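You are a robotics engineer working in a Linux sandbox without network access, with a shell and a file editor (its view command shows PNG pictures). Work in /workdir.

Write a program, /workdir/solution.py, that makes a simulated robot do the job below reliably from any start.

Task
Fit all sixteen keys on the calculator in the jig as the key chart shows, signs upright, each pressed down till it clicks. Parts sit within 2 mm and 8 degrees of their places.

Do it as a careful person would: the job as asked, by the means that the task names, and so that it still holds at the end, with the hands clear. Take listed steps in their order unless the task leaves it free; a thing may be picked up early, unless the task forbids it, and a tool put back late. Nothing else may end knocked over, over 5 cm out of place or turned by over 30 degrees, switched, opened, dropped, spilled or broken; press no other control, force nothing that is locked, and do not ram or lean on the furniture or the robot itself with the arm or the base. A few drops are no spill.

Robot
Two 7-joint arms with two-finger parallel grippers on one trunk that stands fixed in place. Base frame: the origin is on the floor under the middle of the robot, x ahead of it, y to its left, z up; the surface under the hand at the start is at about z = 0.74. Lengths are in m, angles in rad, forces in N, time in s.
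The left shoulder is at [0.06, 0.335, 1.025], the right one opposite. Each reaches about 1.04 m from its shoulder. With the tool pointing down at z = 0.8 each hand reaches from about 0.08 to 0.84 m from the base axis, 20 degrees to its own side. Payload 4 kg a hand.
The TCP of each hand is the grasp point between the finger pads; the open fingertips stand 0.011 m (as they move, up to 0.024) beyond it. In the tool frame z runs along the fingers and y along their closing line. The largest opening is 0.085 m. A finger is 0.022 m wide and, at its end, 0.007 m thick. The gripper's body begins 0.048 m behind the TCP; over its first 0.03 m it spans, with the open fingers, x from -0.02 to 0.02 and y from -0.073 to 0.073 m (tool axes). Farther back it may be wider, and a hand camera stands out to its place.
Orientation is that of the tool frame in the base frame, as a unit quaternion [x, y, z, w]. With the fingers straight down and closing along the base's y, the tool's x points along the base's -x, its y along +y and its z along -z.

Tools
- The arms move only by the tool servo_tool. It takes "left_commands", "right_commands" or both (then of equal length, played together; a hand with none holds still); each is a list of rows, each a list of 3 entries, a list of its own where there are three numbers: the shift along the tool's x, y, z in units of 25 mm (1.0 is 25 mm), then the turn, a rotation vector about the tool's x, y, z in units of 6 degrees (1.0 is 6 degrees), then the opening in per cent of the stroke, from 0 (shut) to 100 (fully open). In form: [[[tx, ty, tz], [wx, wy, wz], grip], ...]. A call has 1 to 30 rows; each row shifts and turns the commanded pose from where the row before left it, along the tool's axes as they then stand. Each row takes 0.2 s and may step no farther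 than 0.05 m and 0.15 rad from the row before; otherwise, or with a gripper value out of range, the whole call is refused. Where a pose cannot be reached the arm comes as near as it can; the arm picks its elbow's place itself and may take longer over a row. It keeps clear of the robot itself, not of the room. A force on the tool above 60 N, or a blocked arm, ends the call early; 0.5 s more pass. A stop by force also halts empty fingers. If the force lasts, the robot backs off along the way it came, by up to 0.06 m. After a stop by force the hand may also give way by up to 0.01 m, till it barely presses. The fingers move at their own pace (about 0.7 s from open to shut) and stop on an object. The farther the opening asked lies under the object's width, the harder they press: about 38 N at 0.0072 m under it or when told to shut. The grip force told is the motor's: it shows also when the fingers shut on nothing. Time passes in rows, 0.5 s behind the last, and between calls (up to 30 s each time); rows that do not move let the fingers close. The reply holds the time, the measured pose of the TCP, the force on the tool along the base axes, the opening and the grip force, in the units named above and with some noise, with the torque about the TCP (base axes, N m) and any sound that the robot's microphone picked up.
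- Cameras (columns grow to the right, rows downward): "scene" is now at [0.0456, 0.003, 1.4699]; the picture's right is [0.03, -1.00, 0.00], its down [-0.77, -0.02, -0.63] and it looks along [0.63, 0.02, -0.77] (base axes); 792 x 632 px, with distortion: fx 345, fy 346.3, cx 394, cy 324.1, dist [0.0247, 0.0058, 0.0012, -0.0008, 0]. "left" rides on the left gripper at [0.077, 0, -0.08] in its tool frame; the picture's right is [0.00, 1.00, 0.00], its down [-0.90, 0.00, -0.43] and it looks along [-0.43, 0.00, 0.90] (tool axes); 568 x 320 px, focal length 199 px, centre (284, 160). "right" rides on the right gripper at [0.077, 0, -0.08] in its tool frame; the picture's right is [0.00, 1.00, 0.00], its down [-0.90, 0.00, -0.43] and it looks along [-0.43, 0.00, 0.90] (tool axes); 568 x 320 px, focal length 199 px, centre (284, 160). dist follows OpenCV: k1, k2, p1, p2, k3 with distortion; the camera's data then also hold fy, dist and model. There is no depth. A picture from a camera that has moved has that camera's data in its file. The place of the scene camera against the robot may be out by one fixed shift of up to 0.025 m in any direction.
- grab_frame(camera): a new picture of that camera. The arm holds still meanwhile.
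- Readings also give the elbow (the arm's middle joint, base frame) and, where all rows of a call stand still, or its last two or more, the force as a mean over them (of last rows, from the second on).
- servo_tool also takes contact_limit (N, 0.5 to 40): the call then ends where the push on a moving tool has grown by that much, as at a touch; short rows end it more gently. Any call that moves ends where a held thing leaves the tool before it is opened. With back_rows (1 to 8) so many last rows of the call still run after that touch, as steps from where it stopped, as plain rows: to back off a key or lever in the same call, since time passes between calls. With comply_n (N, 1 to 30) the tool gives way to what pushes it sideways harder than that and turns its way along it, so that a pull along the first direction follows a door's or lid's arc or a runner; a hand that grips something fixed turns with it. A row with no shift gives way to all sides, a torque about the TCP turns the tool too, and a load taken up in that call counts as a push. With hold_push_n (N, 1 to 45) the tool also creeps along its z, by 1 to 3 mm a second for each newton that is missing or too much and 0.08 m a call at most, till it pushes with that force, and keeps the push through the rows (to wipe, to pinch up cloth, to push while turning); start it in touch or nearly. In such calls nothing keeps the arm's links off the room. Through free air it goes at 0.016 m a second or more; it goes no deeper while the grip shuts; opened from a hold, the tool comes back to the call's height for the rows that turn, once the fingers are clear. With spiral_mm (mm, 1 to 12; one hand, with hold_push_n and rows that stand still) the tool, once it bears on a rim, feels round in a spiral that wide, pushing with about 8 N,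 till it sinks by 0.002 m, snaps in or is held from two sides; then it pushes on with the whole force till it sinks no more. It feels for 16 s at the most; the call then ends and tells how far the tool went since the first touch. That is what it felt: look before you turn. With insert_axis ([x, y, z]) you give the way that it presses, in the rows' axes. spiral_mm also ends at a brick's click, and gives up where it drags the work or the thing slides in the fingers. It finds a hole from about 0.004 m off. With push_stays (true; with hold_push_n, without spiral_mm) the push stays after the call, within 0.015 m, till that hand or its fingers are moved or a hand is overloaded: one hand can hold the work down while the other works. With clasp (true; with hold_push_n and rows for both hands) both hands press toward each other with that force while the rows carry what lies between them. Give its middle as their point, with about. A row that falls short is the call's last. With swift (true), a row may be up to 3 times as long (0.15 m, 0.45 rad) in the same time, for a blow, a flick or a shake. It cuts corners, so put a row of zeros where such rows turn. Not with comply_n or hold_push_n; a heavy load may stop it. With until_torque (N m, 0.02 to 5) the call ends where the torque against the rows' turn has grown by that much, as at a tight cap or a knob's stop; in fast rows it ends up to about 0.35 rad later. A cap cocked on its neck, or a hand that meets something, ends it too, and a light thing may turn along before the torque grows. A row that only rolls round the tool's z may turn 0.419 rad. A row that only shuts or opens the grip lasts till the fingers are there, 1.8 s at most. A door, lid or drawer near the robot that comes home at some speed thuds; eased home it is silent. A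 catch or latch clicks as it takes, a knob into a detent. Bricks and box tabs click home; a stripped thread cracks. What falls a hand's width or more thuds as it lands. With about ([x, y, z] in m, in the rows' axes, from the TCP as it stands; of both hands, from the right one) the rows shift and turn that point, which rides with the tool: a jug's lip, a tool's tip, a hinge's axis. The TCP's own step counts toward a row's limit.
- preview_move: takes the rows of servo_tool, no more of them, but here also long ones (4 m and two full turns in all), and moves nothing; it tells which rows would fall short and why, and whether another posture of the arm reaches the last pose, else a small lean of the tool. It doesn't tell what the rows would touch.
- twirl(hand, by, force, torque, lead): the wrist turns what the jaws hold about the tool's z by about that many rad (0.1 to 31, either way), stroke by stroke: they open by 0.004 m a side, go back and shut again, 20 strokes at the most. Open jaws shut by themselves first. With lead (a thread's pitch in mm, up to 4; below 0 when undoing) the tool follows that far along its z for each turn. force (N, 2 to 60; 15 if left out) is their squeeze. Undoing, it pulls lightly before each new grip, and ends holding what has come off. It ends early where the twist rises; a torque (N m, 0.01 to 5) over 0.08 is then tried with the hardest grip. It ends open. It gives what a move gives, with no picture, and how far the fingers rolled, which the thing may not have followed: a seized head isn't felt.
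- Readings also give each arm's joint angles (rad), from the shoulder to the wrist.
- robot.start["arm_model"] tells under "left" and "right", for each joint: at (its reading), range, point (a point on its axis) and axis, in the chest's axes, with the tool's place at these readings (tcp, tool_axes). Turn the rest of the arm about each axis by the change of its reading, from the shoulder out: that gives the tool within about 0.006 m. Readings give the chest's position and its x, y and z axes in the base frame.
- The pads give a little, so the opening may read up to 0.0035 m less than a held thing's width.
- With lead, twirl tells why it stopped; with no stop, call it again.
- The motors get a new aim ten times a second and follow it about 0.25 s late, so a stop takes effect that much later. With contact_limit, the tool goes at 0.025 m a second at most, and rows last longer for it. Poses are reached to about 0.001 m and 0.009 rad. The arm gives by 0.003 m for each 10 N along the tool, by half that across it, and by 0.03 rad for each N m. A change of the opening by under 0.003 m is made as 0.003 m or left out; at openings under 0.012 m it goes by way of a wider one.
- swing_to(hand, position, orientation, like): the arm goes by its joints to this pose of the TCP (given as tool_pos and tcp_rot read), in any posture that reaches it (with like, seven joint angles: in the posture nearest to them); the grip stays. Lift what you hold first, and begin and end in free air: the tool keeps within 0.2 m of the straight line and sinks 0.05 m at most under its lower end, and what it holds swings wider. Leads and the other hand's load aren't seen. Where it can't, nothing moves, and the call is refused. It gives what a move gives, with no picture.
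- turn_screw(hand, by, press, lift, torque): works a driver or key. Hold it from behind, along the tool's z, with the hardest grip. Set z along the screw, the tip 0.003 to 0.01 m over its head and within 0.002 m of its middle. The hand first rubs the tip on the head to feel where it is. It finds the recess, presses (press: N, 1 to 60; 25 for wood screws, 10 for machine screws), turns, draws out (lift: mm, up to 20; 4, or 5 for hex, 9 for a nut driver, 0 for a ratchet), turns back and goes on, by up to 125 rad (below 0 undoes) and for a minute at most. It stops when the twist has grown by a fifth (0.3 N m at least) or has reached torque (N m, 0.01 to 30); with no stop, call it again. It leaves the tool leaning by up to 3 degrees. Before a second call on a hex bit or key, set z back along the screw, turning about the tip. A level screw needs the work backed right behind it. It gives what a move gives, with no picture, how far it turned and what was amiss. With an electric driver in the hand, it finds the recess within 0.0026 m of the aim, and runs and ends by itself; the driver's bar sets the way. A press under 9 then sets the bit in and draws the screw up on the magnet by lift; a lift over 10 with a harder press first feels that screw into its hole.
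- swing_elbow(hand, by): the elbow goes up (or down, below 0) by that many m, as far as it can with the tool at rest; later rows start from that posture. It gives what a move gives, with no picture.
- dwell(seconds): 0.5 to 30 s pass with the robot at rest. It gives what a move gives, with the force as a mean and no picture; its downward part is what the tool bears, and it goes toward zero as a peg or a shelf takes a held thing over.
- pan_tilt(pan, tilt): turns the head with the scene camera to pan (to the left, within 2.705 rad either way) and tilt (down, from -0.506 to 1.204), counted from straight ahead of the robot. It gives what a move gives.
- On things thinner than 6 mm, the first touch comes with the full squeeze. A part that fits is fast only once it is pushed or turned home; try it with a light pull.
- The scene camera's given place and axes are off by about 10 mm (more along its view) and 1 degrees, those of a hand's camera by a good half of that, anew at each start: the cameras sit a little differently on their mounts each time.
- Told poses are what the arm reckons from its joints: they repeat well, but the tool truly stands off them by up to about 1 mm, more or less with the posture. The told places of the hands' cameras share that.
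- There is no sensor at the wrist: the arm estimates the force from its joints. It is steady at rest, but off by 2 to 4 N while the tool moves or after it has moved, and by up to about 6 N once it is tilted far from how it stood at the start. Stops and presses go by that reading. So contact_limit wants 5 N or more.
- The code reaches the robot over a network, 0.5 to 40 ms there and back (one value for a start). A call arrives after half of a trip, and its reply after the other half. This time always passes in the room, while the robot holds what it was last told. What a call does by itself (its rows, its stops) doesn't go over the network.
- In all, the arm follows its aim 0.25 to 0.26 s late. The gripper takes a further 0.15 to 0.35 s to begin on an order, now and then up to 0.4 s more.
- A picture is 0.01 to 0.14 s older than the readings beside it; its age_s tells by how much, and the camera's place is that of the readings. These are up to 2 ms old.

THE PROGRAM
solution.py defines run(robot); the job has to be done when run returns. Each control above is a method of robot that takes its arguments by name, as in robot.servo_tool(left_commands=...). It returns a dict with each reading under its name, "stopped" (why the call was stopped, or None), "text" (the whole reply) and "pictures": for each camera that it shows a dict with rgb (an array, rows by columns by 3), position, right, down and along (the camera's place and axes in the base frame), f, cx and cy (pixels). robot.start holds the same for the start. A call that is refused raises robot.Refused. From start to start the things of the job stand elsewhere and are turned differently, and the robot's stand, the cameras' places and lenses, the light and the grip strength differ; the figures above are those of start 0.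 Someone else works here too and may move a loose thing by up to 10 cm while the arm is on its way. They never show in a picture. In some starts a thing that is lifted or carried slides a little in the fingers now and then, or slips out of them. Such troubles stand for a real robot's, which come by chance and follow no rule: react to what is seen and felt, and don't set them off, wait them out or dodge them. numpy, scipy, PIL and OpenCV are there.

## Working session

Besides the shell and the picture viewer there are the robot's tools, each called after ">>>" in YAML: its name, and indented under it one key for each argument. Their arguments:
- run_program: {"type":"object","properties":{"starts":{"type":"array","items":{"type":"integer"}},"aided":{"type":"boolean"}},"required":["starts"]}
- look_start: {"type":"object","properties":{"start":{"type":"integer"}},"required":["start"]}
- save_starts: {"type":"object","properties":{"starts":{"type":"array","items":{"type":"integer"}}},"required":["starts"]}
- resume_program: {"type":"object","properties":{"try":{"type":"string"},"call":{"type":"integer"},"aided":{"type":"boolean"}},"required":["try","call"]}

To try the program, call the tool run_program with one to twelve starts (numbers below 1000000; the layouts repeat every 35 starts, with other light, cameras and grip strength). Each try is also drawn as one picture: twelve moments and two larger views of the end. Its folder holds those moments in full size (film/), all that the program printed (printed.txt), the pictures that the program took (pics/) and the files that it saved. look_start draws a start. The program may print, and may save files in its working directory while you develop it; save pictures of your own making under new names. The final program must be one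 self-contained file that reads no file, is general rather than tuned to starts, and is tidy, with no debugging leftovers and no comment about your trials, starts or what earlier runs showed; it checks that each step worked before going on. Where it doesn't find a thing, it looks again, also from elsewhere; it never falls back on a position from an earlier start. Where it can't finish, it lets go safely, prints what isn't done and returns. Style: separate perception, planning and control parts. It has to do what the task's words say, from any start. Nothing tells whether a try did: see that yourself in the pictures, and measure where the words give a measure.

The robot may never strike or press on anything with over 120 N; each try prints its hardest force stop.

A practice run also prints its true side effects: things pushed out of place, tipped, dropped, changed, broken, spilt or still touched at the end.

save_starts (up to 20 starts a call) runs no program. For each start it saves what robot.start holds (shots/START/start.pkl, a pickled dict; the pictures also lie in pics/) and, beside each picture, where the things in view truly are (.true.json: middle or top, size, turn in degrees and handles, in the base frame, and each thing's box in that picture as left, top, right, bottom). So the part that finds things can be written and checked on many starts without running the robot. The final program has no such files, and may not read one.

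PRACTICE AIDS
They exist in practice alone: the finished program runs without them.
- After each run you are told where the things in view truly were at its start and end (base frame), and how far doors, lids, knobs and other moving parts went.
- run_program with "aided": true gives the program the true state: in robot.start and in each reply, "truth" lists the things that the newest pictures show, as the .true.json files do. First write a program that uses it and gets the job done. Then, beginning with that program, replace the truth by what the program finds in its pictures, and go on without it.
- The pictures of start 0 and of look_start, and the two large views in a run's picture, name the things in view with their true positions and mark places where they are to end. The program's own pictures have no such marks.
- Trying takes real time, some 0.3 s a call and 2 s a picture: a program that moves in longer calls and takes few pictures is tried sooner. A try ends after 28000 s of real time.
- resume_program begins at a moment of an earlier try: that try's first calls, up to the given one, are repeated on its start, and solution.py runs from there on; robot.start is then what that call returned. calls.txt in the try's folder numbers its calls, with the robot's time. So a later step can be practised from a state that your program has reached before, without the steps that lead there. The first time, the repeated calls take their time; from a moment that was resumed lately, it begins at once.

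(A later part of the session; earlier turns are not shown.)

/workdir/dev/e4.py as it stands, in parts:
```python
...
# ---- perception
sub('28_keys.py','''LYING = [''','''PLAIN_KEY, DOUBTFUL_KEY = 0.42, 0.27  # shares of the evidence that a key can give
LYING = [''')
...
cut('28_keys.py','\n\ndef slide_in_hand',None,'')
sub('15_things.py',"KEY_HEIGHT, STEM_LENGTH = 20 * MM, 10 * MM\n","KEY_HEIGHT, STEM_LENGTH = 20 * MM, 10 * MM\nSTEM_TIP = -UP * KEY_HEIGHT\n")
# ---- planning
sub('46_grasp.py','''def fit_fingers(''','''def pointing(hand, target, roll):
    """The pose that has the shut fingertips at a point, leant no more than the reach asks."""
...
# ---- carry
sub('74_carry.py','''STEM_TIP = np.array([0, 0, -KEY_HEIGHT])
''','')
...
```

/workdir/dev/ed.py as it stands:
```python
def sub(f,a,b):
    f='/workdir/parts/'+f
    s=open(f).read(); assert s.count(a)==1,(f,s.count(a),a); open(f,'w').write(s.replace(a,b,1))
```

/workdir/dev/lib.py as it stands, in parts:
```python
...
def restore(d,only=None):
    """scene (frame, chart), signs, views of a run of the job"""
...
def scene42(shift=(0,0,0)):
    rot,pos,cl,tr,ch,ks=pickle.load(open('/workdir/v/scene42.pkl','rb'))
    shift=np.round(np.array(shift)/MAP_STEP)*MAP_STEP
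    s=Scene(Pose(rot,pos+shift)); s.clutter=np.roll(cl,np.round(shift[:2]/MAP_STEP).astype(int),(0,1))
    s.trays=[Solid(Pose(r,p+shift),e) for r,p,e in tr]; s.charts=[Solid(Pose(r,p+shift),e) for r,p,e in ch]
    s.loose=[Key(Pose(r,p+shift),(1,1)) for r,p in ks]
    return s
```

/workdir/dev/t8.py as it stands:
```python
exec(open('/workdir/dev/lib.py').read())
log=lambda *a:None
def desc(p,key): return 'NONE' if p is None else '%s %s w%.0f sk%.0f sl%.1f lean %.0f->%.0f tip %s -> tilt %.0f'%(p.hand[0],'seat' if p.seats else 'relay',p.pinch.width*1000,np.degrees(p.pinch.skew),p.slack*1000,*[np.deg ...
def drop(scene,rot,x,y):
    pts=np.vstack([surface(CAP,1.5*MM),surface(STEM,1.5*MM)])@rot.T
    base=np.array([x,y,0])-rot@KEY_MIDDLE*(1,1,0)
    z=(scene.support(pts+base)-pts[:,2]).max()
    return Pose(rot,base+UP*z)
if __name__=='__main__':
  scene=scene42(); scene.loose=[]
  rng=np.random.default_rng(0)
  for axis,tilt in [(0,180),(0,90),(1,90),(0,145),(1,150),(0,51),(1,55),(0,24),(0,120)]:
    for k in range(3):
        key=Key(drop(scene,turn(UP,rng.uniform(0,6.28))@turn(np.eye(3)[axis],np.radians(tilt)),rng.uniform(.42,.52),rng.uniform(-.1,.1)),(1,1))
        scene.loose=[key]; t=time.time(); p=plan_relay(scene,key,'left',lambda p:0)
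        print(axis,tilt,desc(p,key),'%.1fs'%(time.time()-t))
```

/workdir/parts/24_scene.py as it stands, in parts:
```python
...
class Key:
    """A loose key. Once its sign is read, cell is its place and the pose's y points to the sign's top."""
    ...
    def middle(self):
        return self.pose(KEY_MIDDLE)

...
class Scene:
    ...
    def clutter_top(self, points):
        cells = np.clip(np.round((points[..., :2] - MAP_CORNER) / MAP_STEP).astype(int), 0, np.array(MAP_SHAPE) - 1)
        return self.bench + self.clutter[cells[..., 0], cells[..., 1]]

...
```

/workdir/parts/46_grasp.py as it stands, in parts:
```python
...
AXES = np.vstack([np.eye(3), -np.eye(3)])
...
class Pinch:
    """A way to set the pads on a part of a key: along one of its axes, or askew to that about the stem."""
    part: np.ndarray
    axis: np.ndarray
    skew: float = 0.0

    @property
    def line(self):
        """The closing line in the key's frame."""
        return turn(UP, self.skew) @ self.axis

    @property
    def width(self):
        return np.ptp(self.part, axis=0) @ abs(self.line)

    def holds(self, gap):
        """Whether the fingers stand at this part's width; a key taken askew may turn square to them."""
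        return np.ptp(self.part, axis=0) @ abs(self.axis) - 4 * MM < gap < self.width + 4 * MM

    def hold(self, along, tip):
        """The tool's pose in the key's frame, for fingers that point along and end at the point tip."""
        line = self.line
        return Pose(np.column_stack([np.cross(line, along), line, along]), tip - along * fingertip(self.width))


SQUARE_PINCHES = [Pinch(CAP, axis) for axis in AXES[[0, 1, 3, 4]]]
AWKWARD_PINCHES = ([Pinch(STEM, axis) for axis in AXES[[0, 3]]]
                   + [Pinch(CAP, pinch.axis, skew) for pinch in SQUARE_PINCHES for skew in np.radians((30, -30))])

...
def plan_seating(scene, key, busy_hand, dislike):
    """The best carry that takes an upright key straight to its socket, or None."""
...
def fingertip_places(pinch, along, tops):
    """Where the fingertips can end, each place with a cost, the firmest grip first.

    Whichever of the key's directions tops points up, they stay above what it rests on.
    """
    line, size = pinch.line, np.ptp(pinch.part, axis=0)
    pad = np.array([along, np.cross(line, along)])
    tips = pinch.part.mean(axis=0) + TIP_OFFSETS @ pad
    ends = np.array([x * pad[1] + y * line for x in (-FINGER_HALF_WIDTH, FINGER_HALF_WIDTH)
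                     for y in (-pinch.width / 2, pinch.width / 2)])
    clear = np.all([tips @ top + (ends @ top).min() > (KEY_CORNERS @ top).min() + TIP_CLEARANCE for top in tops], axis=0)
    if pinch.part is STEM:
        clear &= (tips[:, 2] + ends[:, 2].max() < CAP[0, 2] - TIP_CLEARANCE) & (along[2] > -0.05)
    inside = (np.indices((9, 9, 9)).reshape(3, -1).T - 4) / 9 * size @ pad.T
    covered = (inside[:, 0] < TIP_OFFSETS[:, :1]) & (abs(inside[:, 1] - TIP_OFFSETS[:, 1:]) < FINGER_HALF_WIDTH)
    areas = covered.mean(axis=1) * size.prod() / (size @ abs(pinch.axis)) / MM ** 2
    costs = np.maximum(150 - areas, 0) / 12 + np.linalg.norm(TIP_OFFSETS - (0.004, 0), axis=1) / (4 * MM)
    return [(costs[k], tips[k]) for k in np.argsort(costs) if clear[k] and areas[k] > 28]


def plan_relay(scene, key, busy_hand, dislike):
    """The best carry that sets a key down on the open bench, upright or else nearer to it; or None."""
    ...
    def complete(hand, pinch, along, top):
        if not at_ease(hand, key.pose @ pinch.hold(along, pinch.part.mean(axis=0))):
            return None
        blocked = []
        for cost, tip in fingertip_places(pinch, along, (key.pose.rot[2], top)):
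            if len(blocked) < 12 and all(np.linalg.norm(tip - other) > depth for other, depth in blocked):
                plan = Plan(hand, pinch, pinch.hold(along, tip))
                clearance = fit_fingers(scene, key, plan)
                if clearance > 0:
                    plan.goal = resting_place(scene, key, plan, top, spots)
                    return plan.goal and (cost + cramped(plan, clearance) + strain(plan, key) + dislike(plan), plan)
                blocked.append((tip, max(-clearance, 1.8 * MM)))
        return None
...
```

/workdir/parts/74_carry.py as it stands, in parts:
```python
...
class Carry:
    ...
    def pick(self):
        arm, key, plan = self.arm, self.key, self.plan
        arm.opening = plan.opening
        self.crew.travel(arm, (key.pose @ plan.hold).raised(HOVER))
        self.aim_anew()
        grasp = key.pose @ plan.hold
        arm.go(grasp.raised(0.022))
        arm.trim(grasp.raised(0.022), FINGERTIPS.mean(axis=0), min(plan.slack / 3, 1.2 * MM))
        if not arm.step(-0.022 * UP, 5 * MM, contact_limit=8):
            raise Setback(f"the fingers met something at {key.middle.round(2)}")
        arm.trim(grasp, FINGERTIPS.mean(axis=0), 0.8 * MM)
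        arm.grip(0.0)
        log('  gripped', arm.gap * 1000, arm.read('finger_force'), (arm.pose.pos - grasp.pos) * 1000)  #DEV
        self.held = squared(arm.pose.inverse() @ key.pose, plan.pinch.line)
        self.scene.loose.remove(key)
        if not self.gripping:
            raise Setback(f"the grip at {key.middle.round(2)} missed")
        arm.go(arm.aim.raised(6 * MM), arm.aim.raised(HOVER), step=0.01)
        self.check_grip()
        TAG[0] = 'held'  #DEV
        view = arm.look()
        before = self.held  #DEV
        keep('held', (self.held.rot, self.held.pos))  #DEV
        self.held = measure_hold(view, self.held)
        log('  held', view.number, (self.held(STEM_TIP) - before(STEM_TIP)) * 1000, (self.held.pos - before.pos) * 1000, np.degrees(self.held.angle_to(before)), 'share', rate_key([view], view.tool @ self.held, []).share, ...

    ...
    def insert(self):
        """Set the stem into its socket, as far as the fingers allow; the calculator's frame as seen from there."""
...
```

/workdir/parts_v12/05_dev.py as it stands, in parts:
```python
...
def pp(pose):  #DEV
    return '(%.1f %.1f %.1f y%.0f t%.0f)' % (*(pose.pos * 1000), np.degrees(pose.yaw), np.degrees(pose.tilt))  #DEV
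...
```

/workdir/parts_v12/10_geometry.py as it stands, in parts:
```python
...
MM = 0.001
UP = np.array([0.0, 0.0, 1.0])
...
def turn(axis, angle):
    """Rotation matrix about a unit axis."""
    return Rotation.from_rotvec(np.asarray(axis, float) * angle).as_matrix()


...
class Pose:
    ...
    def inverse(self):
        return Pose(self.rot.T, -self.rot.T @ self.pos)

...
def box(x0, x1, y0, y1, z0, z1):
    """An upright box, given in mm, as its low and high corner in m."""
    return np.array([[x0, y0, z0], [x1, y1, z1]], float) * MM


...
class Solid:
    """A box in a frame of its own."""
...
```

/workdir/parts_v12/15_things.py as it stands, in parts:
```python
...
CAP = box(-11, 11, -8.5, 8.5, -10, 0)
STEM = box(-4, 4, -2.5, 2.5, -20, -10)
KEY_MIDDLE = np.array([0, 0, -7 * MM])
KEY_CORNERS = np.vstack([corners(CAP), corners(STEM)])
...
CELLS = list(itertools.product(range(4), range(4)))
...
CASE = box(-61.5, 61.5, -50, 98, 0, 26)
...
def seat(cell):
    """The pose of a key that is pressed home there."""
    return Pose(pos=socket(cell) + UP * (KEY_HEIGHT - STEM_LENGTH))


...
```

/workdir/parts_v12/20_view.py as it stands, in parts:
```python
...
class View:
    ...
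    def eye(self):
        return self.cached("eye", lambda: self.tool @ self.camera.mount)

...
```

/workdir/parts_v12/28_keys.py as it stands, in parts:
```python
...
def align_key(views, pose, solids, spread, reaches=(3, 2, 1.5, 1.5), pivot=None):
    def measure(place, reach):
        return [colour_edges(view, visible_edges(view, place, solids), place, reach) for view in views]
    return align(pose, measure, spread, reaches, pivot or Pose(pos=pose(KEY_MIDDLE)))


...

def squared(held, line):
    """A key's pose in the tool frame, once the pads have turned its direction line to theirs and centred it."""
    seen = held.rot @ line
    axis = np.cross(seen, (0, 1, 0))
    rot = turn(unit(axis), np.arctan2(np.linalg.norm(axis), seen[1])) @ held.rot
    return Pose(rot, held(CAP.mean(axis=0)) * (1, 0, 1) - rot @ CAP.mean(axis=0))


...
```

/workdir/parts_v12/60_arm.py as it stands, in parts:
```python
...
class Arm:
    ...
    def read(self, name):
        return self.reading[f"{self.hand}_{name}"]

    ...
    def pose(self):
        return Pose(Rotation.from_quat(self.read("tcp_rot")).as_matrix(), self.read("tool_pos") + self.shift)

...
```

```bash
cd /workdir && cat > dev/t9.py <<'E'
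exec(open('/workdir/dev/t8.py').read().split("if __name__")[0])
rng=np.random.default_rng(int(sys.argv[1])); mode=sys.argv[2]
import collections; C=collections.Counter(); T=[]
for n in range(int(sys.argv[3])):
    scene=scene42((rng.uniform(-.04,.04),rng.uniform(-.04,.04),0)); scene.loose=[]
    cell=CELLS[rng.integers(16)]
    share=rng.uniform()
    scene.fitted={c:scene.frame@seat(c) for c in CELLS if c!=cell and rng.uniform()<share}
    axis,tilt=[(0,0),(0,0),(0,180),(0,90),(1,90),(0,51),(1,55)][rng.integers(7)]
    if mode=='calc': p=scene.frame((rng.uniform(-.09,.09),rng.uniform(-.07,.12),0))
    else: p=scene.frame((rng.uniform(-.36,.36),rng.uniform(-.25,.165),0))
    key=Key(drop(scene,turn(UP,rng.uniform(0,6.28))@turn(np.eye(3)[axis],np.radians(tilt)),p[0],p[1]),cell)
    if scene.clutter_top(key.pose(KEY_CORNERS)).max()>scene.bench: continue
    scene.loose=[key]; t=time.time()
    plan=(plan_seating(scene,key,'left',lambda p:0) if key.upright else None) or plan_relay(scene,key,'left',lambda p:0)
    T.append(time.time()-t)
    kind='none' if plan is None else 'seat' if plan.seats else 'stem' if plan.pinch.part is STEM else 'skew' if plan.pinch.skew else 'relay'
    C[kind]+=1
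    if kind in('none','stem','skew'): print(axis,tilt,'calc frame',pp(scene.frame.inverse()@key.pose),'at',key.middle.round(3),desc(plan,key),'%.1fs'%T[-1])
print(C,np.mean(T),np.max(T))
E
(python3 dev/t9.py 1 calc 200 > v/a.txt &  python3 dev/t9.py 2 bench 400 > v/b.txt; wait); cat v/a.txt v/b.txt
```

```text
0 0 calc frame (-42.8 72.6 20.0 y-169 t0) at [0.72 0.08 0.75] NONE 1.1s
0 90 calc frame (38.2 95.6 8.5 y-169 t90) at [ 0.76 -0.04  0.75] NONE 0.1s
0 51 calc frame (-75.9 91.5 14.5 y149 t51) at [0.71 0.09 0.75] NONE 0.3s
1 90 calc frame (-61.7 119.6 11.0 y177 t90) at [0.76 0.04 0.75] NONE 0.2s
0 0 calc frame (-33.5 -10.5 20.0 y-63 t0) at [ 0.62 -0.    0.75] NONE 2.5s
0 51 calc frame (-14.6 -18.4 14.5 y35 t51) at [0.67 0.04 0.75] NONE 0.4s
0 0 calc frame (-21.4 2.5 20.0 y-89 t0) at [0.62 0.04 0.75] NONE 1.6s
1 55 calc frame (-10.4 -5.0 14.7 y-98 t55) at [0.61 0.01 0.75] NONE 0.3s
0 90 calc frame (-62.7 55.2 8.5 y-65 t90) at [0.68 0.03 0.75] NONE 0.2s
0 0 calc frame (69.2 -9.8 20.0 y98 t0) at [ 0.61 -0.06  0.75] NONE 2.5s
0 0 calc frame (20.9 -63.9 20.0 y20 t0) at [ 0.61 -0.06  0.75] l relay w28 sk-30 sl4.5 lean -0->-0 tip [ -5.2  -9.1 -11. ] -> tilt 0 4.6s
1 90 calc frame (11.8 106.9 11.0 y-105 t90) at [0.78 0.02 0.75] NONE 0.3s
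0 51 calc frame (54.8 -20.1 14.5 y58 t51) at [ 0.61 -0.04  0.75] NONE 0.4s
0 0 calc frame (31.6 -31.3 20.0 y-143 t0) at [ 0.62 -0.05  0.75] NONE 1.6s
1 90 calc frame (-58.8 -55.7 11.0 y-128 t90) at [0.63 0.02 0.75] NONE 0.5s
1 90 calc frame (-65.1 61.3 11.0 y-128 t90) at [0.69 0.07 0.75] NONE 0.1s
0 0 calc frame (-14.5 -19.7 20.0 y97 t0) at [0.61 0.05 0.75] NONE 1.7s
0 0 calc frame (44.9 -54.0 20.0 y-158 t0) at [ 0.58 -0.02  0.75] NONE 1.9s
0 180 calc frame (-11.5 43.6 0.0 y-91 t180) at [0.67 0.03 0.75] NONE 0.6s
0 180 calc frame (0.3 -27.1 0.0 y124 t180) at [0.61 0.01 0.75] NONE 0.9s
0 0 calc frame (-52.8 12.5 20.0 y43 t0) at [0.69 0.07 0.75] NONE 1.5s
1 55 calc frame (-24.9 26.9 14.7 y155 t55) at [0.66 0.02 0.75] NONE 0.2s
1 90 calc frame (79.6 101.7 11.0 y-58 t90) at [ 0.78 -0.09  0.75] NONE 0.1s
0 0 calc frame (56.5 -28.7 20.0 y-91 t0) at [ 0.62 -0.09  0.75] NONE 1.7s
0 51 calc frame (64.6 70.4 14.5 y162 t51) at [ 0.68 -0.06  0.75] NONE 0.2s
1 55 calc frame (72.0 94.0 14.7 y66 t55) at [ 0.75 -0.04  0.75] NONE 0.1s
0 90 calc frame (-76.3 -17.0 8.5 y-11 t90) at [0.63 0.09 0.75] NONE 0.2s
0 0 calc frame (-19.7 65.2 20.0 y2 t0) at [ 0.68 -0.02  0.75] NONE 1.7s
0 51 calc frame (19.0 90.7 14.5 y160 t51) at [ 0.7  -0.05  0.75] NONE 0.2s
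1 90 calc frame (75.6 -35.2 11.0 y80 t90) at [ 0.64 -0.04  0.75] NONE 0.3s
1 55 calc frame (-46.4 9.6 14.7 y-11 t55) at [0.64 0.09 0.75] NONE 0.3s
0 0 calc frame (69.3 73.7 20.0 y62 t0) at [ 0.72 -0.09  0.75] NONE 2.0s
0 0 calc frame (-55.3 -0.2 20.0 y96 t0) at [0.64 0.02 0.75] NONE 1.7s
0 0 calc frame (-5.7 49.2 20.0 y-24 t0) at [ 0.69 -0.03  0.75] NONE 0.9s
0 0 calc frame (58.5 47.1 20.0 y-86 t0) at [ 0.67 -0.02  0.75] NONE 1.3s
0 90 calc frame (16.7 -44.5 8.5 y-167 t90) at [ 0.59 -0.05  0.75] NONE 0.3s
0 180 calc frame (-52.5 20.9 0.0 y61 t180) at [0.71 0.07 0.75] NONE 0.6s
1 55 calc frame (4.7 74.7 14.7 y-167 t55) at [ 0.7  -0.03  0.75] NONE 0.4s
0 180 calc frame (-1.6 58.2 0.0 y68 t180) at [0.7  0.01 0.75] NONE 0.4s
0 0 calc frame (-76.1 92.8 20.0 y-157 t0) at [0.72 0.07 0.75] l relay w26 sk-30 sl4.5 lean -40->-40 tip [ 2.4 -1.4 -4. ] -> tilt 0 2.3s
0 90 calc frame (-9.6 80.6 8.5 y-7 t90) at [0.71 0.01 0.75] NONE 0.2s
0 0 calc frame (53.8 54.6 20.0 y105 t0) at [ 0.7  -0.08  0.75] NONE 1.3s
0 51 calc frame (-14.6 106.1 14.5 y-24 t51) at [ 0.76 -0.01  0.75] NONE 0.4s
0 0 calc frame (-62.8 73.8 20.0 y-61 t0) at [0.71 0.06 0.75] NONE 0.9s
1 90 calc frame (23.1 15.5 11.0 y-109 t90) at [ 0.67 -0.03  0.75] NONE 0.1s
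1 90 calc frame (15.3 -37.2 11.0 y-145 t90) at [ 0.59 -0.06  0.75] NONE 0.3s
0 180 calc frame (43.1 109.3 0.0 y175 t180) at [ 0.76 -0.03  0.75] NONE 0.4s
1 55 calc frame (-25.1 30.3 14.7 y13 t55) at [ 0.68 -0.01  0.75] NONE 0.3s
0 90 calc frame (-68.4 -7.7 8.5 y-149 t90) at [0.65 0.1  0.75] NONE 0.2s
0 180 calc frame (-19.9 -12.1 0.0 y103 t180) at [0.63 0.01 0.75] NONE 1.0s
0 180 calc frame (66.7 52.8 0.0 y-82 t180) at [ 0.74 -0.05  0.75] NONE 0.6s
0 180 calc frame (65.8 93.1 0.0 y45 t180) at [ 0.73 -0.07  0.75] NONE 0.5s
0 90 calc frame (32.8 -25.2 8.5 y-101 t90) at [ 0.6  -0.    0.75] NONE 0.3s
0 0 calc frame (2.3 -3.2 20.0 y-6 t0) at [ 0.63 -0.03  0.75] NONE 1.2s
0 180 calc frame (-13.6 111.1 0.0 y46 t180) at [ 0.73 -0.02  0.75] NONE 0.5s
0 90 calc frame (-40.7 26.1 8.5 y41 t90) at [0.67 0.04 0.75] NONE 0.3s
1 90 calc frame (26.6 35.3 11.0 y89 t90) at [ 0.69 -0.04  0.75] NONE 0.1s
0 51 calc frame (66.1 35.0 14.5 y57 t51) at [ 0.67 -0.06  0.75] NONE 0.3s
0 0 calc frame (3.5 -46.0 20.0 y92 t0) at [0.63 0.02 0.75] NONE 2.1s
0 0 calc frame (17.5 102.5 20.0 y-162 t0) at [0.77 0.01 0.75] NONE 0.6s
0 0 calc frame (40.3 58.1 20.0 y148 t0) at [ 0.69 -0.03  0.75] NONE 1.0s
1 55 calc frame (3.1 -46.9 14.7 y-133 t55) at [0.61 0.03 0.75] NONE 0.5s
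1 90 calc frame (64.4 -40.7 11.0 y42 t90) at [ 0.63 -0.04  0.75] NONE 0.3s
0 0 calc frame (-62.4 98.6 20.0 y-156 t0) at [0.74 0.09 0.75] l relay w28 sk30 sl4.5 lean -20->-20 tip [  8.1 -14.   -5.5] -> tilt 0 1.2s
1 90 calc frame (26.6 47.5 11.0 y165 t90) at [ 0.71 -0.01  0.75] NONE 0.1s
0 0 calc frame (-33.9 1.1 20.0 y-23 t0) at [0.63 0.04 0.75] NONE 2.2s
0 90 calc frame (-85.5 49.5 8.5 y164 t90) at [0.7  0.1  0.75] NONE 1.1s
0 0 calc frame (-10.8 23.8 20.0 y83 t0) at [0.65 0.04 0.75] NONE 1.8s
1 90 calc frame (-0.5 42.8 11.0 y34 t90) at [0.68 0.05 0.75] NONE 0.1s
0 0 calc frame (-57.6 93.5 20.0 y134 t0) at [0.76 0.03 0.75] NONE 0.9s
0 180 calc frame (-5.2 86.1 0.0 y-96 t180) at [ 0.76 -0.02  0.75] NONE 0.3s
0 180 calc frame (41.2 80.9 0.0 y-20 t180) at [ 0.75 -0.07  0.75] NONE 0.5s
0 90 calc frame (24.7 54.5 8.5 y-60 t90) at [ 0.68 -0.07  0.75] NONE 0.2s
0 0 calc frame (25.4 -7.2 20.0 y166 t0) at [ 0.64 -0.04  0.75] NONE 1.6s
1 90 calc frame (40.9 111.9 11.0 y177 t90) at [ 0.79 -0.03  0.75] NONE 0.1s
0 51 calc frame (-71.0 -45.3 14.5 y111 t51) at [0.57 0.11 0.75] NONE 2.2s
0 90 calc frame (-19.8 -15.6 8.5 y93 t90) at [0.63 0.06 0.75] NONE 0.2s
0 90 calc frame (63.5 -40.9 8.5 y-58 t90) at [ 0.62 -0.07  0.75] NONE 0.4s
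0 180 calc frame (41.3 -27.3 0.0 y31 t180) at [ 0.58 -0.01  0.75] NONE 0.9s
0 90 calc frame (-46.5 49.2 8.5 y-178 t90) at [0.7  0.02 0.75] NONE 0.1s
0 90 calc frame (52.4 -39.4 8.5 y93 t90) at [ 0.64 -0.07  0.75] NONE 0.3s
0 90 calc frame (65.0 -31.3 8.5 y130 t90) at [ 0.6  -0.05  0.75] NONE 0.2s
0 51 calc frame (12.9 97.6 14.5 y-27 t51) at [0.78 0.02 0.75] NONE 0.2s
0 180 calc frame (84.4 -7.7 0.0 y-15 t180) at [ 0.61 -0.07  0.75] l relay w26 sk-30 sl4.5 lean 0->-0 tip [-0.   0.  -7.5] -> tilt 180 4.8s
0 90 calc frame (-8.0 -16.0 8.5 y-146 t90) at [0.63 0.04 0.75] NONE 0.2s
0 180 calc frame (-38.0 -68.1 0.0 y-113 t180) at [0.56 0.05 0.75] l relay w26 sk-30 sl4.5 lean -10->-10 tip [ 5.5 -3.2 -6.4] -> tilt 180 2.5s
0 0 calc frame (-5.9 70.4 20.0 y-32 t0) at [0.72 0.   0.75] NONE 0.7s
1 55 calc frame (76.8 82.3 14.7 y13 t55) at [ 0.74 -0.11  0.75] NONE 0.3s
0 51 calc frame (-50.0 108.0 14.5 y-133 t51) at [0.78 0.03 0.75] NONE 0.1s
0 90 calc frame (-31.4 -27.5 8.5 y57 t90) at [0.65 0.02 0.75] NONE 0.3s
0 180 calc frame (-76.9 20.8 0.0 y106 t180) at [0.68 0.05 0.75] l relay w28 sk30 sl4.5 lean -0->0 tip [ 3.  -5.2 -6. ] -> tilt 180 1.5s
0 180 calc frame (39.2 49.7 0.0 y97 t180) at [ 0.68 -0.01  0.75] NONE 0.7s
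0 180 calc frame (42.4 116.9 0.0 y-160 t180) at [ 0.76 -0.03  0.75] r relay w28 sk30 sl2.0 lean -10->-10 tip [-6.8 11.8 -5.4] -> tilt 180 0.6s
0 0 calc frame (-36.3 47.8 20.0 y168 t0) at [ 0.66 -0.    0.75] NONE 1.8s
0 51 calc frame (-21.9 61.9 14.5 y137 t51) at [0.73 0.04 0.75] NONE 0.1s
0 0 calc frame (-58.7 -31.7 20.0 y-107 t0) at [0.58 0.08 0.75] NONE 1.8s
0 180 calc frame (-23.9 -62.2 0.0 y-72 t180) at [0.57 0.   0.75] NONE 2.2s
0 0 calc frame (-52.5 -13.9 20.0 y-101 t0) at [0.63 0.05 0.75] NONE 1.6s
1 90 calc frame (46.9 57.3 11.0 y13 t90) at [ 0.71 -0.04  0.75] NONE 0.2s
0 90 calc frame (-75.7 77.8 8.5 y-12 t90) at [0.7  0.08 0.75] NONE 0.2s
1 55 calc frame (2.7 48.4 14.7 y73 t55) at [0.66 0.01 0.75] NONE 0.2s
0 0 calc frame (-53.0 95.8 20.0 y-90 t0) at [0.77 0.07 0.75] NONE 0.6s
0 0 calc frame (-68.5 -60.6 20.0 y2 t0) at [0.57 0.04 0.75] l relay w28 sk-30 sl4.5 lean -0->-0 tip [-3.  -5.2 -9. ] -> tilt 0 5.3s
0 0 calc frame (-13.5 54.9 20.0 y122 t0) at [0.7  0.03 0.75] NONE 0.7s
0 90 calc frame (-13.1 -26.0 8.5 y-116 t90) at [0.62 0.03 0.75] NONE 0.4s
0 51 calc frame (4.0 45.8 14.5 y46 t51) at [0.73 0.03 0.75] NONE 0.4s
0 0 calc frame (-59.5 23.7 20.0 y-126 t0) at [0.64 0.09 0.75] NONE 2.4s
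0 180 calc frame (58.8 59.9 0.0 y-15 t180) at [ 0.73 -0.04  0.75] NONE 0.6s
1 90 calc frame (41.3 26.8 11.0 y167 t90) at [ 0.64 -0.04  0.75] NONE 0.2s
0 0 calc frame (12.3 58.7 20.0 y-12 t0) at [ 0.74 -0.03  0.75] NONE 1.0s
0 0 calc frame (60.8 86.6 20.0 y-30 t0) at [ 0.77 -0.03  0.75] NONE 0.5s
0 51 calc frame (87.6 76.0 14.5 y106 t51) at [ 0.76 -0.09  0.75] r relay w28 sk30 sl4.5 lean -0->-47 tip [ 1.7 -3.  -2.1] -> tilt 0 0.7s
1 55 calc frame (14.3 -12.7 14.7 y143 t55) at [ 0.62 -0.    0.75] NONE 0.2s
1 55 calc frame (37.8 -21.2 14.7 y33 t55) at [ 0.59 -0.06  0.75] NONE 0.4s
0 90 calc frame (-64.6 34.7 8.5 y-149 t90) at [0.68 0.07 0.75] NONE 0.2s
0 180 calc frame (79.8 62.5 0.0 y109 t180) at [ 0.67 -0.06  0.75] r relay w28 sk30 sl4.5 lean -0->-0 tip [-3.   5.2 -6. ] -> tilt 180 1.4s
0 0 calc frame (-34.9 -37.2 20.0 y-68 t0) at [0.62 0.06 0.75] NONE 1.5s
0 0 calc frame (-39.4 39.7 20.0 y62 t0) at [0.7  0.05 0.75] NONE 1.0s
0 51 calc frame (-76.5 112.5 14.5 y-24 t51) at [0.77 0.06 0.75] l relay w28 sk30 sl4.5 lean -18->27 tip [-3.9  6.8 -9.5] -> tilt 0 0.8s
0 0 calc frame (32.5 -19.8 20.0 y159 t0) at [ 0.65 -0.03  0.75] NONE 1.7s
1 90 calc frame (78.2 24.3 11.0 y-45 t90) at [ 0.65 -0.09  0.75] NONE 0.5s
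0 51 calc frame (-6.6 6.8 14.5 y-155 t51) at [ 0.68 -0.01  0.75] NONE 0.2s
0 90 calc frame (-46.8 72.2 8.5 y96 t90) at [0.7  0.09 0.75] NONE 0.1s
0 180 calc frame (-57.6 21.2 0.0 y-152 t180) at [0.7  0.07 0.75] NONE 0.5s
0 180 calc frame (-52.6 -9.0 0.0 y-64 t180) at [0.67 0.09 0.75] NONE 0.8s
0 51 calc frame (49.4 -12.7 14.5 y-34 t51) at [ 0.63 -0.06  0.75] NONE 0.4s
1 90 calc frame (26.6 -29.1 11.0 y-135 t90) at [0.59 0.01 0.75] NONE 0.3s
0 90 calc frame (2.6 57.2 8.5 y66 t90) at [0.69 0.04 0.75] NONE 0.2s
0 90 calc frame (11.6 8.1 8.5 y161 t90) at [ 0.68 -0.05  0.75] NONE 0.2s
0 180 calc frame (-54.7 -13.3 0.0 y147 t180) at [0.64 0.03 0.75] NONE 1.0s
0 51 calc frame (-57.6 43.6 14.5 y-163 t51) at [0.71 0.02 0.75] NONE 0.1s
1 90 calc frame (-77.9 31.4 11.0 y-89 t90) at [0.65 0.06 0.75] NONE 0.8s
0 180 calc frame (-63.2 38.8 0.0 y-38 t180) at [0.65 0.04 0.75] NONE 0.9s
0 180 calc frame (-6.5 -21.1 0.0 y10 t180) at [ 0.62 -0.02  0.75] NONE 0.8s
1 90 calc frame (63.8 -11.0 11.0 y159 t90) at [ 0.64 -0.04  0.75] NONE 0.4s
1 90 calc frame (-50.3 -16.9 11.0 y108 t90) at [0.62 0.05 0.75] NONE 0.2s
1 55 calc frame (36.5 75.2 14.7 y-92 t55) at [ 0.76 -0.06  0.75] NONE 0.3s
1 90 calc frame (6.0 62.0 11.0 y9 t90) at [ 0.69 -0.02  0.75] NONE 0.2s
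0 0 calc frame (-41.6 -6.3 20.0 y-147 t0) at [0.68 0.06 0.75] NONE 1.4s
1 55 calc frame (-83.9 37.1 14.7 y76 t55) at [0.69 0.08 0.75] l relay w26 sk-30 sl2.0 lean 0->-51 tip [-0.5  0.3 -6.5] -> tilt 0 1.6s
0 90 calc frame (-32.2 101.9 8.5 y96 t90) at [0.75 0.02 0.75] NONE 0.1s
0 90 calc frame (53.3 -13.2 8.5 y83 t90) at [ 0.61 -0.01  0.75] NONE 0.2s
1 90 calc frame (76.5 -8.8 11.0 y-105 t90) at [ 0.61 -0.11  0.75] NONE 0.4s
0 90 calc frame (-24.2 80.8 8.5 y-29 t90) at [0.77 0.01 0.75] NONE 0.1s
0 0 calc frame (5.7 71.1 20.0 y53 t0) at [ 0.69 -0.    0.75] NONE 1.1s
0 51 calc frame (67.6 70.8 14.5 y143 t51) at [ 0.71 -0.1   0.75] NONE 0.2s
0 180 calc frame (-11.8 111.6 0.0 y-132 t180) at [0.73 0.01 0.75] NONE 0.6s
0 90 calc frame (-20.8 -6.7 8.5 y-59 t90) at [0.62 0.   0.75] NONE 0.2s
1 55 calc frame (47.5 111.7 14.7 y-51 t55) at [ 0.77 -0.02  0.75] r relay w26 sk-30 sl4.5 lean -18->31 tip [ -7.6   4.4 -10.8] -> tilt 0 0.5s
0 90 calc frame (84.1 -54.7 8.5 y-170 t90) at [ 0.61 -0.1   0.75] l relay w8 sk0 sl4.5 lean -0->0 tip [  0.   -4.  -22.5] -> tilt 90 0.6s
1 55 calc frame (68.1 57.5 14.7 y-105 t55) at [ 0.71 -0.09  0.75] NONE 0.3s
1 55 calc frame (-74.8 -45.0 14.7 y113 t55) at [0.57 0.05 0.75] NONE 0.5s
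1 55 calc frame (9.8 -22.9 14.7 y-120 t55) at [ 0.62 -0.01  0.75] NONE 0.3s
1 55 calc frame (-29.4 3.9 14.7 y10 t55) at [0.63 0.01 0.75] NONE 0.3s
0 90 calc frame (61.1 42.0 8.5 y168 t90) at [ 0.7  -0.04  0.75] NONE 0.2s
0 0 calc frame (-4.3 8.4 20.0 y-136 t0) at [0.66 0.01 0.75] NONE 1.8s
1 55 calc frame (53.5 39.4 14.7 y99 t55) at [ 0.71 -0.09  0.75] NONE 0.1s
0 0 calc frame (-14.4 104.2 20.0 y62 t0) at [0.77 0.01 0.75] NONE 0.5s
0 180 calc frame (56.7 -21.0 0.0 y-52 t180) at [ 0.65 -0.09  0.75] NONE 0.9s
Counter({'none': 145, 'relay': 29, 'skew': 13, 'seat': 12, 'stem': 1}) 0.7563098967075348 5.293699502944946
0 180 calc frame (81.9 94.2 0.0 y-91 t180) at [ 0.78 -0.06  0.75] r relay w8 sk0 sl4.5 lean -40->-40 tip [  0.    7.  -18.3] -> tilt 180 0.7s
1 55 calc frame (-52.0 28.8 14.7 y66 t55) at [0.67 0.06 0.75] NONE 0.2s
0 90 calc frame (197.5 19.1 8.5 y35 t90) at [ 0.68 -0.21  0.75] NONE 0.3s
0 51 calc frame (-187.9 133.4 14.5 y-126 t51) at [0.8  0.22 0.75] NONE 0.3s
1 55 calc frame (-49.8 8.8 14.7 y-177 t55) at [0.66 0.03 0.75] NONE 0.4s
0 0 calc frame (12.8 4.2 20.0 y31 t0) at [0.62 0.   0.75] NONE 1.3s
0 90 calc frame (-47.0 36.3 8.5 y-170 t90) at [0.71 0.05 0.75] NONE 0.2s
0 0 calc frame (-94.7 99.1 20.0 y-21 t0) at [0.78 0.1  0.75] l relay w26 sk30 sl4.5 lean -20->-20 tip [ 1.2  0.7 -8.8] -> tilt 0 0.9s
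0 180 calc frame (9.8 -46.4 0.0 y-26 t180) at [0.62 0.03 0.75] NONE 0.9s
0 90 calc frame (207.2 0.2 8.5 y77 t90) at [ 0.66 -0.22  0.75] NONE 0.3s
0 51 calc frame (35.2 3.6 14.5 y-115 t51) at [ 0.63 -0.04  0.75] NONE 0.3s
1 90 calc frame (-29.0 59.5 11.0 y173 t90) at [0.68 0.01 0.75] NONE 0.2s
0 0 calc frame (-46.0 71.6 20.0 y8 t0) at [0.74 0.03 0.75] NONE 0.7s
0 180 calc frame (-209.0 42.5 0.0 y176 t180) at [0.7  0.22 0.75] NONE 0.8s
0 180 calc frame (48.5 57.1 0.0 y-119 t180) at [ 0.74 -0.02  0.75] NONE 0.4s
0 180 calc frame (56.0 20.2 0.0 y10 t180) at [ 0.7  -0.04  0.75] NONE 0.5s
0 51 calc frame (19.7 123.6 14.5 y110 t51) at [0.76 0.01 0.75] NONE 0.2s
0 0 calc frame (12.2 -25.8 20.0 y-82 t0) at [0.64 0.01 0.75] NONE 2.2s
0 90 calc frame (-146.5 65.6 8.5 y131 t90) at [0.74 0.19 0.75] NONE 0.2s
0 90 calc frame (66.5 -64.2 8.5 y158 t90) at [ 0.61 -0.02  0.75] l relay w8 sk0 sl4.5 lean -0->0 tip [  0.   -4.  -22.5] -> tilt 90 0.6s
0 180 calc frame (-157.4 129.8 0.0 y-162 t180) at [0.8  0.15 0.75] NONE 0.6s
0 51 calc frame (15.0 -23.6 14.5 y22 t51) at [ 0.64 -0.02  0.75] NONE 0.4s
0 90 calc frame (-214.5 -36.6 8.5 y-57 t90) at [0.59 0.25 0.75] NONE 0.4s
0 180 calc frame (9.9 105.0 0.0 y-14 t180) at [ 0.78 -0.04  0.75] NONE 0.3s
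0 180 calc frame (46.6 -44.9 0.0 y-108 t180) at [ 0.61 -0.05  0.75] NONE 0.8s
0 0 calc frame (-56.5 -35.1 20.0 y84 t0) at [0.63 0.03 0.75] NONE 1.4s
0 51 calc frame (-133.4 142.1 14.5 y134 t51) at [0.78 0.13 0.75] NONE 0.4s
0 180 calc frame (171.2 -50.9 0.0 y117 t180) at [ 0.62 -0.15  0.75] NONE 1.6s
0 0 calc frame (-50.7 -72.6 20.0 y50 t0) at [0.61 0.03 0.75] l relay w26 sk30 sl4.5 lean -0->-0 tip [-6.5 -3.7 -9. ] -> tilt 0 7.7s
1 55 calc frame (-13.1 52.8 14.7 y-100 t55) at [ 0.68 -0.03  0.75] NONE 0.3s
0 90 calc frame (110.6 25.7 8.5 y163 t90) at [ 0.68 -0.14  0.75] r relay w8 sk0 sl2.0 lean -0->0 tip [  0.   -4.  -22.5] -> tilt 90 0.6s
0 0 calc frame (-31.3 78.3 20.0 y142 t0) at [0.73 0.03 0.75] NONE 1.0s
0 0 calc frame (347.7 146.9 20.0 y95 t0) at [ 0.83 -0.35  0.75] r relay w26 sk-30 sl4.5 lean -20->-20 tip [ 1.2 -0.7 -8.8] -> tilt 0 0.1s
0 90 calc frame (-58.4 94.8 8.5 y-177 t90) at [0.73 0.08 0.75] NONE 0.1s
0 180 calc frame (220.5 41.8 0.0 y-10 t180) at [ 0.68 -0.21  0.75] NONE 0.9s
1 55 calc frame (-65.0 -24.5 14.7 y-2 t55) at [0.63 0.1  0.75] NONE 1.0s
1 90 calc frame (65.1 -2.8 11.0 y-23 t90) at [ 0.69 -0.04  0.75] NONE 0.2s
0 51 calc frame (-164.1 106.6 14.5 y-131 t51) at [0.77 0.15 0.75] NONE 0.4s
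1 90 calc frame (4.2 -40.8 11.0 y14 t90) at [ 0.59 -0.03  0.75] NONE 0.3s
0 0 calc frame (-59.9 68.0 20.0 y-114 t0) at [0.69 0.1  0.75] NONE 0.8s
0 0 calc frame (349.1 58.3 20.0 y122 t0) at [ 0.71 -0.38  0.75] r relay w28 sk-30 sl4.5 lean -20->-20 tip [-0.7 -1.2 -8.8] -> tilt 0 0.5s
0 90 calc frame (-31.1 128.6 8.5 y70 t90) at [0.77 0.06 0.75] NONE 0.1s
0 51 calc frame (14.7 -61.3 14.5 y-69 t51) at [ 0.58 -0.03  0.75] NONE 0.6s
0 0 calc frame (85.3 -48.1 20.0 y-46 t0) at [ 0.58 -0.09  0.75] l relay w26 sk30 sl4.5 lean -10->-10 tip [  5.5   3.2 -12.2] -> tilt 0 8.3s
0 0 calc frame (-53.7 15.4 20.0 y-23 t0) at [0.69 0.08 0.75] NONE 1.2s
0 0 calc frame (64.7 -27.4 20.0 y-164 t0) at [ 0.64 -0.06  0.75] NONE 1.6s
0 0 calc frame (29.4 6.2 20.0 y119 t0) at [ 0.69 -0.03  0.75] NONE 0.7s
0 180 calc frame (-28.7 128.5 0.0 y43 t180) at [0.8  0.05 0.75] l relay w26 sk-30 sl4.5 lean -20->-20 tip [11.1 -6.4 -9.1] -> tilt 180 0.3s
0 90 calc frame (-51.2 -11.6 8.5 y102 t90) at [0.67 0.05 0.75] NONE 0.2s
0 90 calc frame (-215.9 -35.4 8.5 y14 t90) at [0.64 0.22 0.75] NONE 0.3s
0 90 calc frame (225.1 4.7 8.5 y-34 t90) at [ 0.68 -0.23  0.75] NONE 0.6s
0 180 calc frame (-66.9 -19.8 0.0 y-78 t180) at [0.6  0.08 0.75] NONE 0.9s
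0 180 calc frame (124.2 100.2 0.0 y-10 t180) at [ 0.77 -0.09  0.75] r relay w26 sk30 sl4.5 lean -10->-10 tip [-13.4  -7.7  -3.7] -> tilt 180 0.7s
0 180 calc frame (38.8 57.4 0.0 y113 t180) at [ 0.68 -0.07  0.75] NONE 1.0s
Counter({'relay': 256, 'seat': 88, 'none': 44, 'skew': 7, 'stem': 3}) 0.283954871359782 8.298991918563843
```

```bash
cd /workdir && sed -i 's/base=np.array(\[x,y,0\])-rot@KEY_MIDDLE\*(1,1,0)/base=np.array([x,y,0.76])-rot@KEY_MIDDLE*(1,1,0)/; s/return Pose(rot,base+UP\*z)/return Pose(rot,base*(1,1,0)+UP*z)/' dev/t8.py && sed -i "s/if kind in('none','stem','skew'): print/if kind in('none',) and C['none']<14: print/" dev/t9.py && (python3 dev/t9.py 1 calc 250 > v/a.txt &  python3 dev/t9.py 2 bench 500 > v/b.txt; wait); cat v/a.txt v/b.txt
```

```text
0 51 calc frame (-75.9 91.5 30.9 y149 t51) at [0.71 0.09 0.77] NONE 0.8s
0 90 calc frame (-76.3 -17.0 14.5 y-11 t90) at [0.63 0.09 0.76] NONE 0.2s
1 90 calc frame (40.9 111.9 29.0 y177 t90) at [ 0.79 -0.03  0.77] NONE 0.1s
Counter({'relay': 165, 'seat': 71, 'skew': 10, 'none': 3, 'stem': 1}) 0.16604757022857666 3.4232466220855713
0 51 calc frame (19.7 123.6 18.9 y110 t51) at [0.76 0.01 0.76] NONE 0.2s
0 90 calc frame (-31.1 128.6 8.5 y70 t90) at [0.77 0.06 0.75] NONE 0.1s
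0 90 calc frame (-17.0 149.5 8.5 y-90 t90) at [0.8  0.05 0.75] NONE 0.0s
0 51 calc frame (-15.1 117.2 26.2 y118 t51) at [ 0.79 -0.01  0.76] NONE 0.1s
0 90 calc frame (-103.1 -20.1 8.5 y-32 t90) at [0.67 0.07 0.75] NONE 0.6s
Counter({'relay': 341, 'seat': 144, 'skew': 6, 'none': 5, 'stem': 1}) 0.09624119543693435 1.6447710990905762
```

```bash
cd /workdir && python3 - <<'E'
import sys; sys.path.insert(0,'/workdir/dev')
from ed import sub
sub('15_things.py','''KEY_MIDDLE =''','''CORE = box(-4, 4, -2.5, 2.5, -20, 0)  # from the stem's end through to the face
KEY_MIDDLE =''')
sub('46_grasp.py','''AWKWARD_PINCHES = ([Pinch(STEM, axis) for axis in AXES[[0, 3]]]
''','''AWKWARD_PINCHES = ([Pinch(STEM, axis) for axis in AXES[[0, 3]]] + [Pinch(CORE, axis) for axis in AXES[[2, 5]]]
''')
sub('28_keys.py','''def squared(held, line):
    """A key's pose in the tool frame, once the pads have turned its direction line to theirs and centred it."""
''','''def squared(held, line, middle):
    """A key's pose in the tool frame, once the pads have turned its direction line to theirs and centred a point."""
''')
sub('28_keys.py','held(CAP.mean(axis=0)) * (1, 0, 1) - rot @ CAP.mean(axis=0))','held(middle) * (1, 0, 1) - rot @ middle)')
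sub('74_carry.py','key.pose, plan.pinch.line)','key.pose, plan.pinch.line, plan.pinch.middle)')
sub('46_grasp.py','''    @property
    def width(self):
        return np.ptp(self.part''','''    @property
    def middle(self):
        return self.part.mean(axis=0)

    @property
    def width(self):
        return np.ptp(self.part''')
sub('46_grasp.py','tips = pinch.part.mean(axis=0) +','tips = pinch.middle +')
sub('46_grasp.py','pinch.hold(along, pinch.part.mean(axis=0))','pinch.hold(along, pinch.middle)')
E
(python3 dev/t9.py 1 calc 250 > v/a.txt &  python3 dev/t9.py 2 bench 500 > v/b.txt; wait); cat v/a.txt v/b.txt
for s in 37 57; do echo == $s; grep -n "FITTED \(six\|four\|equals\)" -B12 runs/012_start$s/log.txt | grep -v trim | grep "plan\|held\|hover\|push\|press\|FITTED\|deeper" | cut -c1-170; done
```

```text
0 51 calc frame (-75.9 91.5 30.9 y149 t51) at [0.71 0.09 0.77] NONE 0.9s
0 90 calc frame (-76.3 -17.0 14.5 y-11 t90) at [0.63 0.09 0.76] NONE 0.6s
Counter({'relay': 166, 'seat': 71, 'skew': 10, 'none': 2, 'stem': 1}) 0.17540335559844972 3.5793957710266113
0 51 calc frame (19.7 123.6 18.9 y110 t51) at [0.76 0.01 0.76] NONE 0.2s
0 51 calc frame (-15.1 117.2 26.2 y118 t51) at [ 0.79 -0.01  0.76] NONE 0.1s
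Counter({'relay': 345, 'seat': 144, 'skew': 6, 'none': 2}) 0.10138953139844314 1.641758680343628
== 37
157- 250.6   held 52 [-0.67 -0.   -0.07] [-0.69  0.   -0.07] 0.03 share 0.81 sign [ 0. -0.  0.] 0.97
158- 255.1   hover 53 [ 0.64  0.34 -0.  ] -0.04 slide [ 0.13 -0.13  0.  ] 0.97 21.8
160- 257.2   push 3.02 [ 0.12 -0.03] [0.8, -1.4, 1.3]
161- 257.9   deeper 3.92 [1.1, -1.7, 2.0]
163- 263.2   press -0.05 [-0.48 -2.46] [-0.4, 1.2, 7.8] ['snap']
164: 263.9 FITTED six 6 real 386 cpu 19
174- 274.4   held 56 [-0.06 -0.04 -0.04] [-0.24 -0.04 -0.04] 0.52 share 0.59 sign [-0. -0.  0.] 0.97
175- 279.7   hover 57 [ 0.41  0.37 -0.02] -0.01 slide [-0.27 -0.13  0.  ] 0.95 16.8
180- 284.9   push 3.44 [-0.18  0.12] [0.2, -1.3, 2.4]
181- 285.6   deeper 4.54 [-0.5, -1.4, 4.5]
183- 292.0   press -0.21 [-0.63 -0.58] [-2.1, -1.5, 8.2] ['snap']
184: 292.7 FITTED equals 7 real 440 cpu 21
311- 486.1   held 84 [ 0.18 -0.    0.06] [ 0.09 -0.    0.06] 0.27 share 0.91 sign [0. 0. 0.] 0.98
312- 488.8   hover 85 [ 0.58  0.39 -0.01] -0.13 slide [0.13 0.13 0.  ] 0.96 21.8
314- 490.9   push 3.24 [ 0.16 -0.37] [0.8, -2.1, 6.3]
315- 491.6   deeper 4.44 [1.1, -2.5, 6.7]
317- 497.8   press -0.56 [0.49 0.56] [-1.5, 0.3, 10.5] ['snap']
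318: 498.7 FITTED four 14 real 892 cpu 37
== 57
82- 189.3   held 40 [-0.14  0.01  0.07] [0.02 0.01 0.07] 0.44 share 0.76 sign [-0.  0.  0.] 0.99
83- 192.3   hover 41 [-0.47  0.29 -0.03] -0.02 slide [-0.27  0.    0.  ] 0.99 21.8
87- 195.7   push 3.54 [0.24 0.15] [-1.8, 1.0, 4.8]
88- 196.4   deeper 4.64 [-2.2, 1.1, 5.3]
90- 202.6   press -0.31 [-0.31  0.26] [-3.9, 1.8, 11.2] ['snap']
91: 203.3 FITTED six 3 real 261 cpu 11
121- 244.6   held 48 [-0.53 -0.03 -0.05] [-0.6  -0.03 -0.04] 0.21 share 0.66 sign [-0.  0.  0.] 0.88
122- 249.5   hover 49 [-0.09  0.24 -0.02] -0.02 slide [0.13 0.13 0.  ] 0.93 16.6
127- 254.6   push 4.03 [ 0.38 -0.4 ] [0.5, -0.2, 3.9]
128- 255.3   deeper 4.03 [0.5, -0.1, 3.7]
130- 260.5   press -0.34 [-0.83  0.09] [-1.2, -0.5, 10.2] ['snap']
131: 261.2 FITTED equals 5 real 361 cpu 14
159- 296.3   held 56 [-0.47  0.03 -0.03] [-0.5   0.03 -0.03] 0.07 share 0.79 sign [-0.  0.  0.] 0.98
160- 298.7   hover 57 [-0.43  0.37 -0.01] 0.01 slide [-0.13  0.13  0.  ] 0.97 21.8
162- 300.8   push 3.35 [ 0.48 -0.11] [0.3, 0.6, 4.1]
163- 301.5   deeper 4.25 [-0.1, 0.9, 4.7]
165- 307.4   press -0.24 [-0.35  0.53] [-2.5, 1.8, 11.0] ['snap']
166: 308.1 FITTED four 7 real 447 cpu 18
```

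```bash
cd /workdir && ls runs/012_start57 runs/012_start57/film | head -40; cat runs/012_start57/printed.txt | tail -30 | cut -c1-400; grep -h calibrated runs/012_start{37,47,57}/log.txt
```

```text
runs/012_start57:
calls.txt
film
film.png
kept.pkl
log.txt
pics
printed.txt
solution.py
views.pkl

runs/012_start57/film:
00_0s.png
01_25s.png
02_65s.png
03_91s.png
04_116s.png
05_148s.png
06_207s.png
07_259s.png
08_324s.png
09_406s.png
10_564s.png
11_640s.png
all sixteen keys are fitted
  33.8 calibrated right (597.6 0.4 739.5 y-90 t0) -89.94 0.2 [-2.   -3.39 -2.97  3.5  -5.99  0.29] 7 7
  62.8 calibrated left (597.8 0.2 739.7 y-90 t0) -89.99 0.32 [ -1.37   1.94  -5.14  -3.83 -10.31   2.3 ] 7 7
  38.2 calibrated right (648.1 50.0 739.7 y-90 t0) -90.0 0.2 [ 1.07 -1.42 -0.38  9.8  -0.86  8.8 ] 7 7
  73.0 calibrated left (648.1 50.4 739.9 y-90 t0) -90.05 0.35 [ 5.46 -0.1  -2.01  8.59  0.24 -0.9 ] 7 7
  38.6 calibrated right (647.6 100.1 738.9 y-90 t0) -89.99 0.23 [-0.39 -1.29  0.89  1.02  9.08 -2.6 ] 7 7
  72.0 calibrated left (648.6 100.2 740.0 y-90 t0) -90.07 0.21 [ 0.11 -3.44 10.94 -1.39  5.19 -3.01] 7 7
```

```bash
cd /workdir && cat > dev/t10.py <<'E'
exec(open('/workdir/dev/lib.py').read())
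log=lambda *a:None
for d in sys.argv[1:]:
    VV=pickle.load(open(d+'/views.pkl','rb'))
    idx=[n for n,v in enumerate(VV) if v['tag']=='check'][-3:]
    if not idx: continue
    scene,signs,V=restore(d,idx)
    out=[]
    for cell in CELLS:
        home=scene.frame@seat(cell)
        others=[Solid(scene.frame@seat(c),CAP) for c in CELLS if c!=cell]+[Solid(scene.frame,CASE)]
        p=home.inverse()@align_key(V,home,others,[MM,MM,1e-5,1e-5,1e-5,0.1],(2,1.5,1.5))
        out.append((np.degrees(p.yaw),*(p.pos[:2]*1000)))
    out=np.array(out); print(d,'yaw',out[:,0].round(1),'max shift',abs(out[:,1:]).max(0))
E
python3 dev/t10.py runs/012_start{37,47,57} runs/011_start1 runs/010_start1
```

```text
runs/012_start37 yaw [ 0.1  1.2  1.3 -0.1  0.1  0.4  0.1 -0.3  0.  -0.8 -0.8  0.1 -1.5 -0.1  3.5  0.1] max shift [1.2  0.39]
runs/012_start47 yaw [-0.3  0.7  0.1  0.2  0.4 -0.4 -2.1 -0.1  0.  -1.2 -0.6 -1.8 -0.7 -0.3 -0.1 -0.7] max shift [0.93 0.8 ]
runs/012_start57 yaw [ 0.3  0.4  0.6 -2.2 -3.   0.5  5.3 -0.4 -0.2 -0.3  0.4  1.  -0.6  3.8 -0.9  0.2] max shift [1.03 0.48]
runs/011_start1 yaw [ 2.5 -0.2 -0.5  0.4 -0.1 -0.4 -0.3 -0.8  0.5  0.3  0.7 -0.1  0.5  0.6 -0.2 -1.1] max shift [1.24 1.  ]
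```

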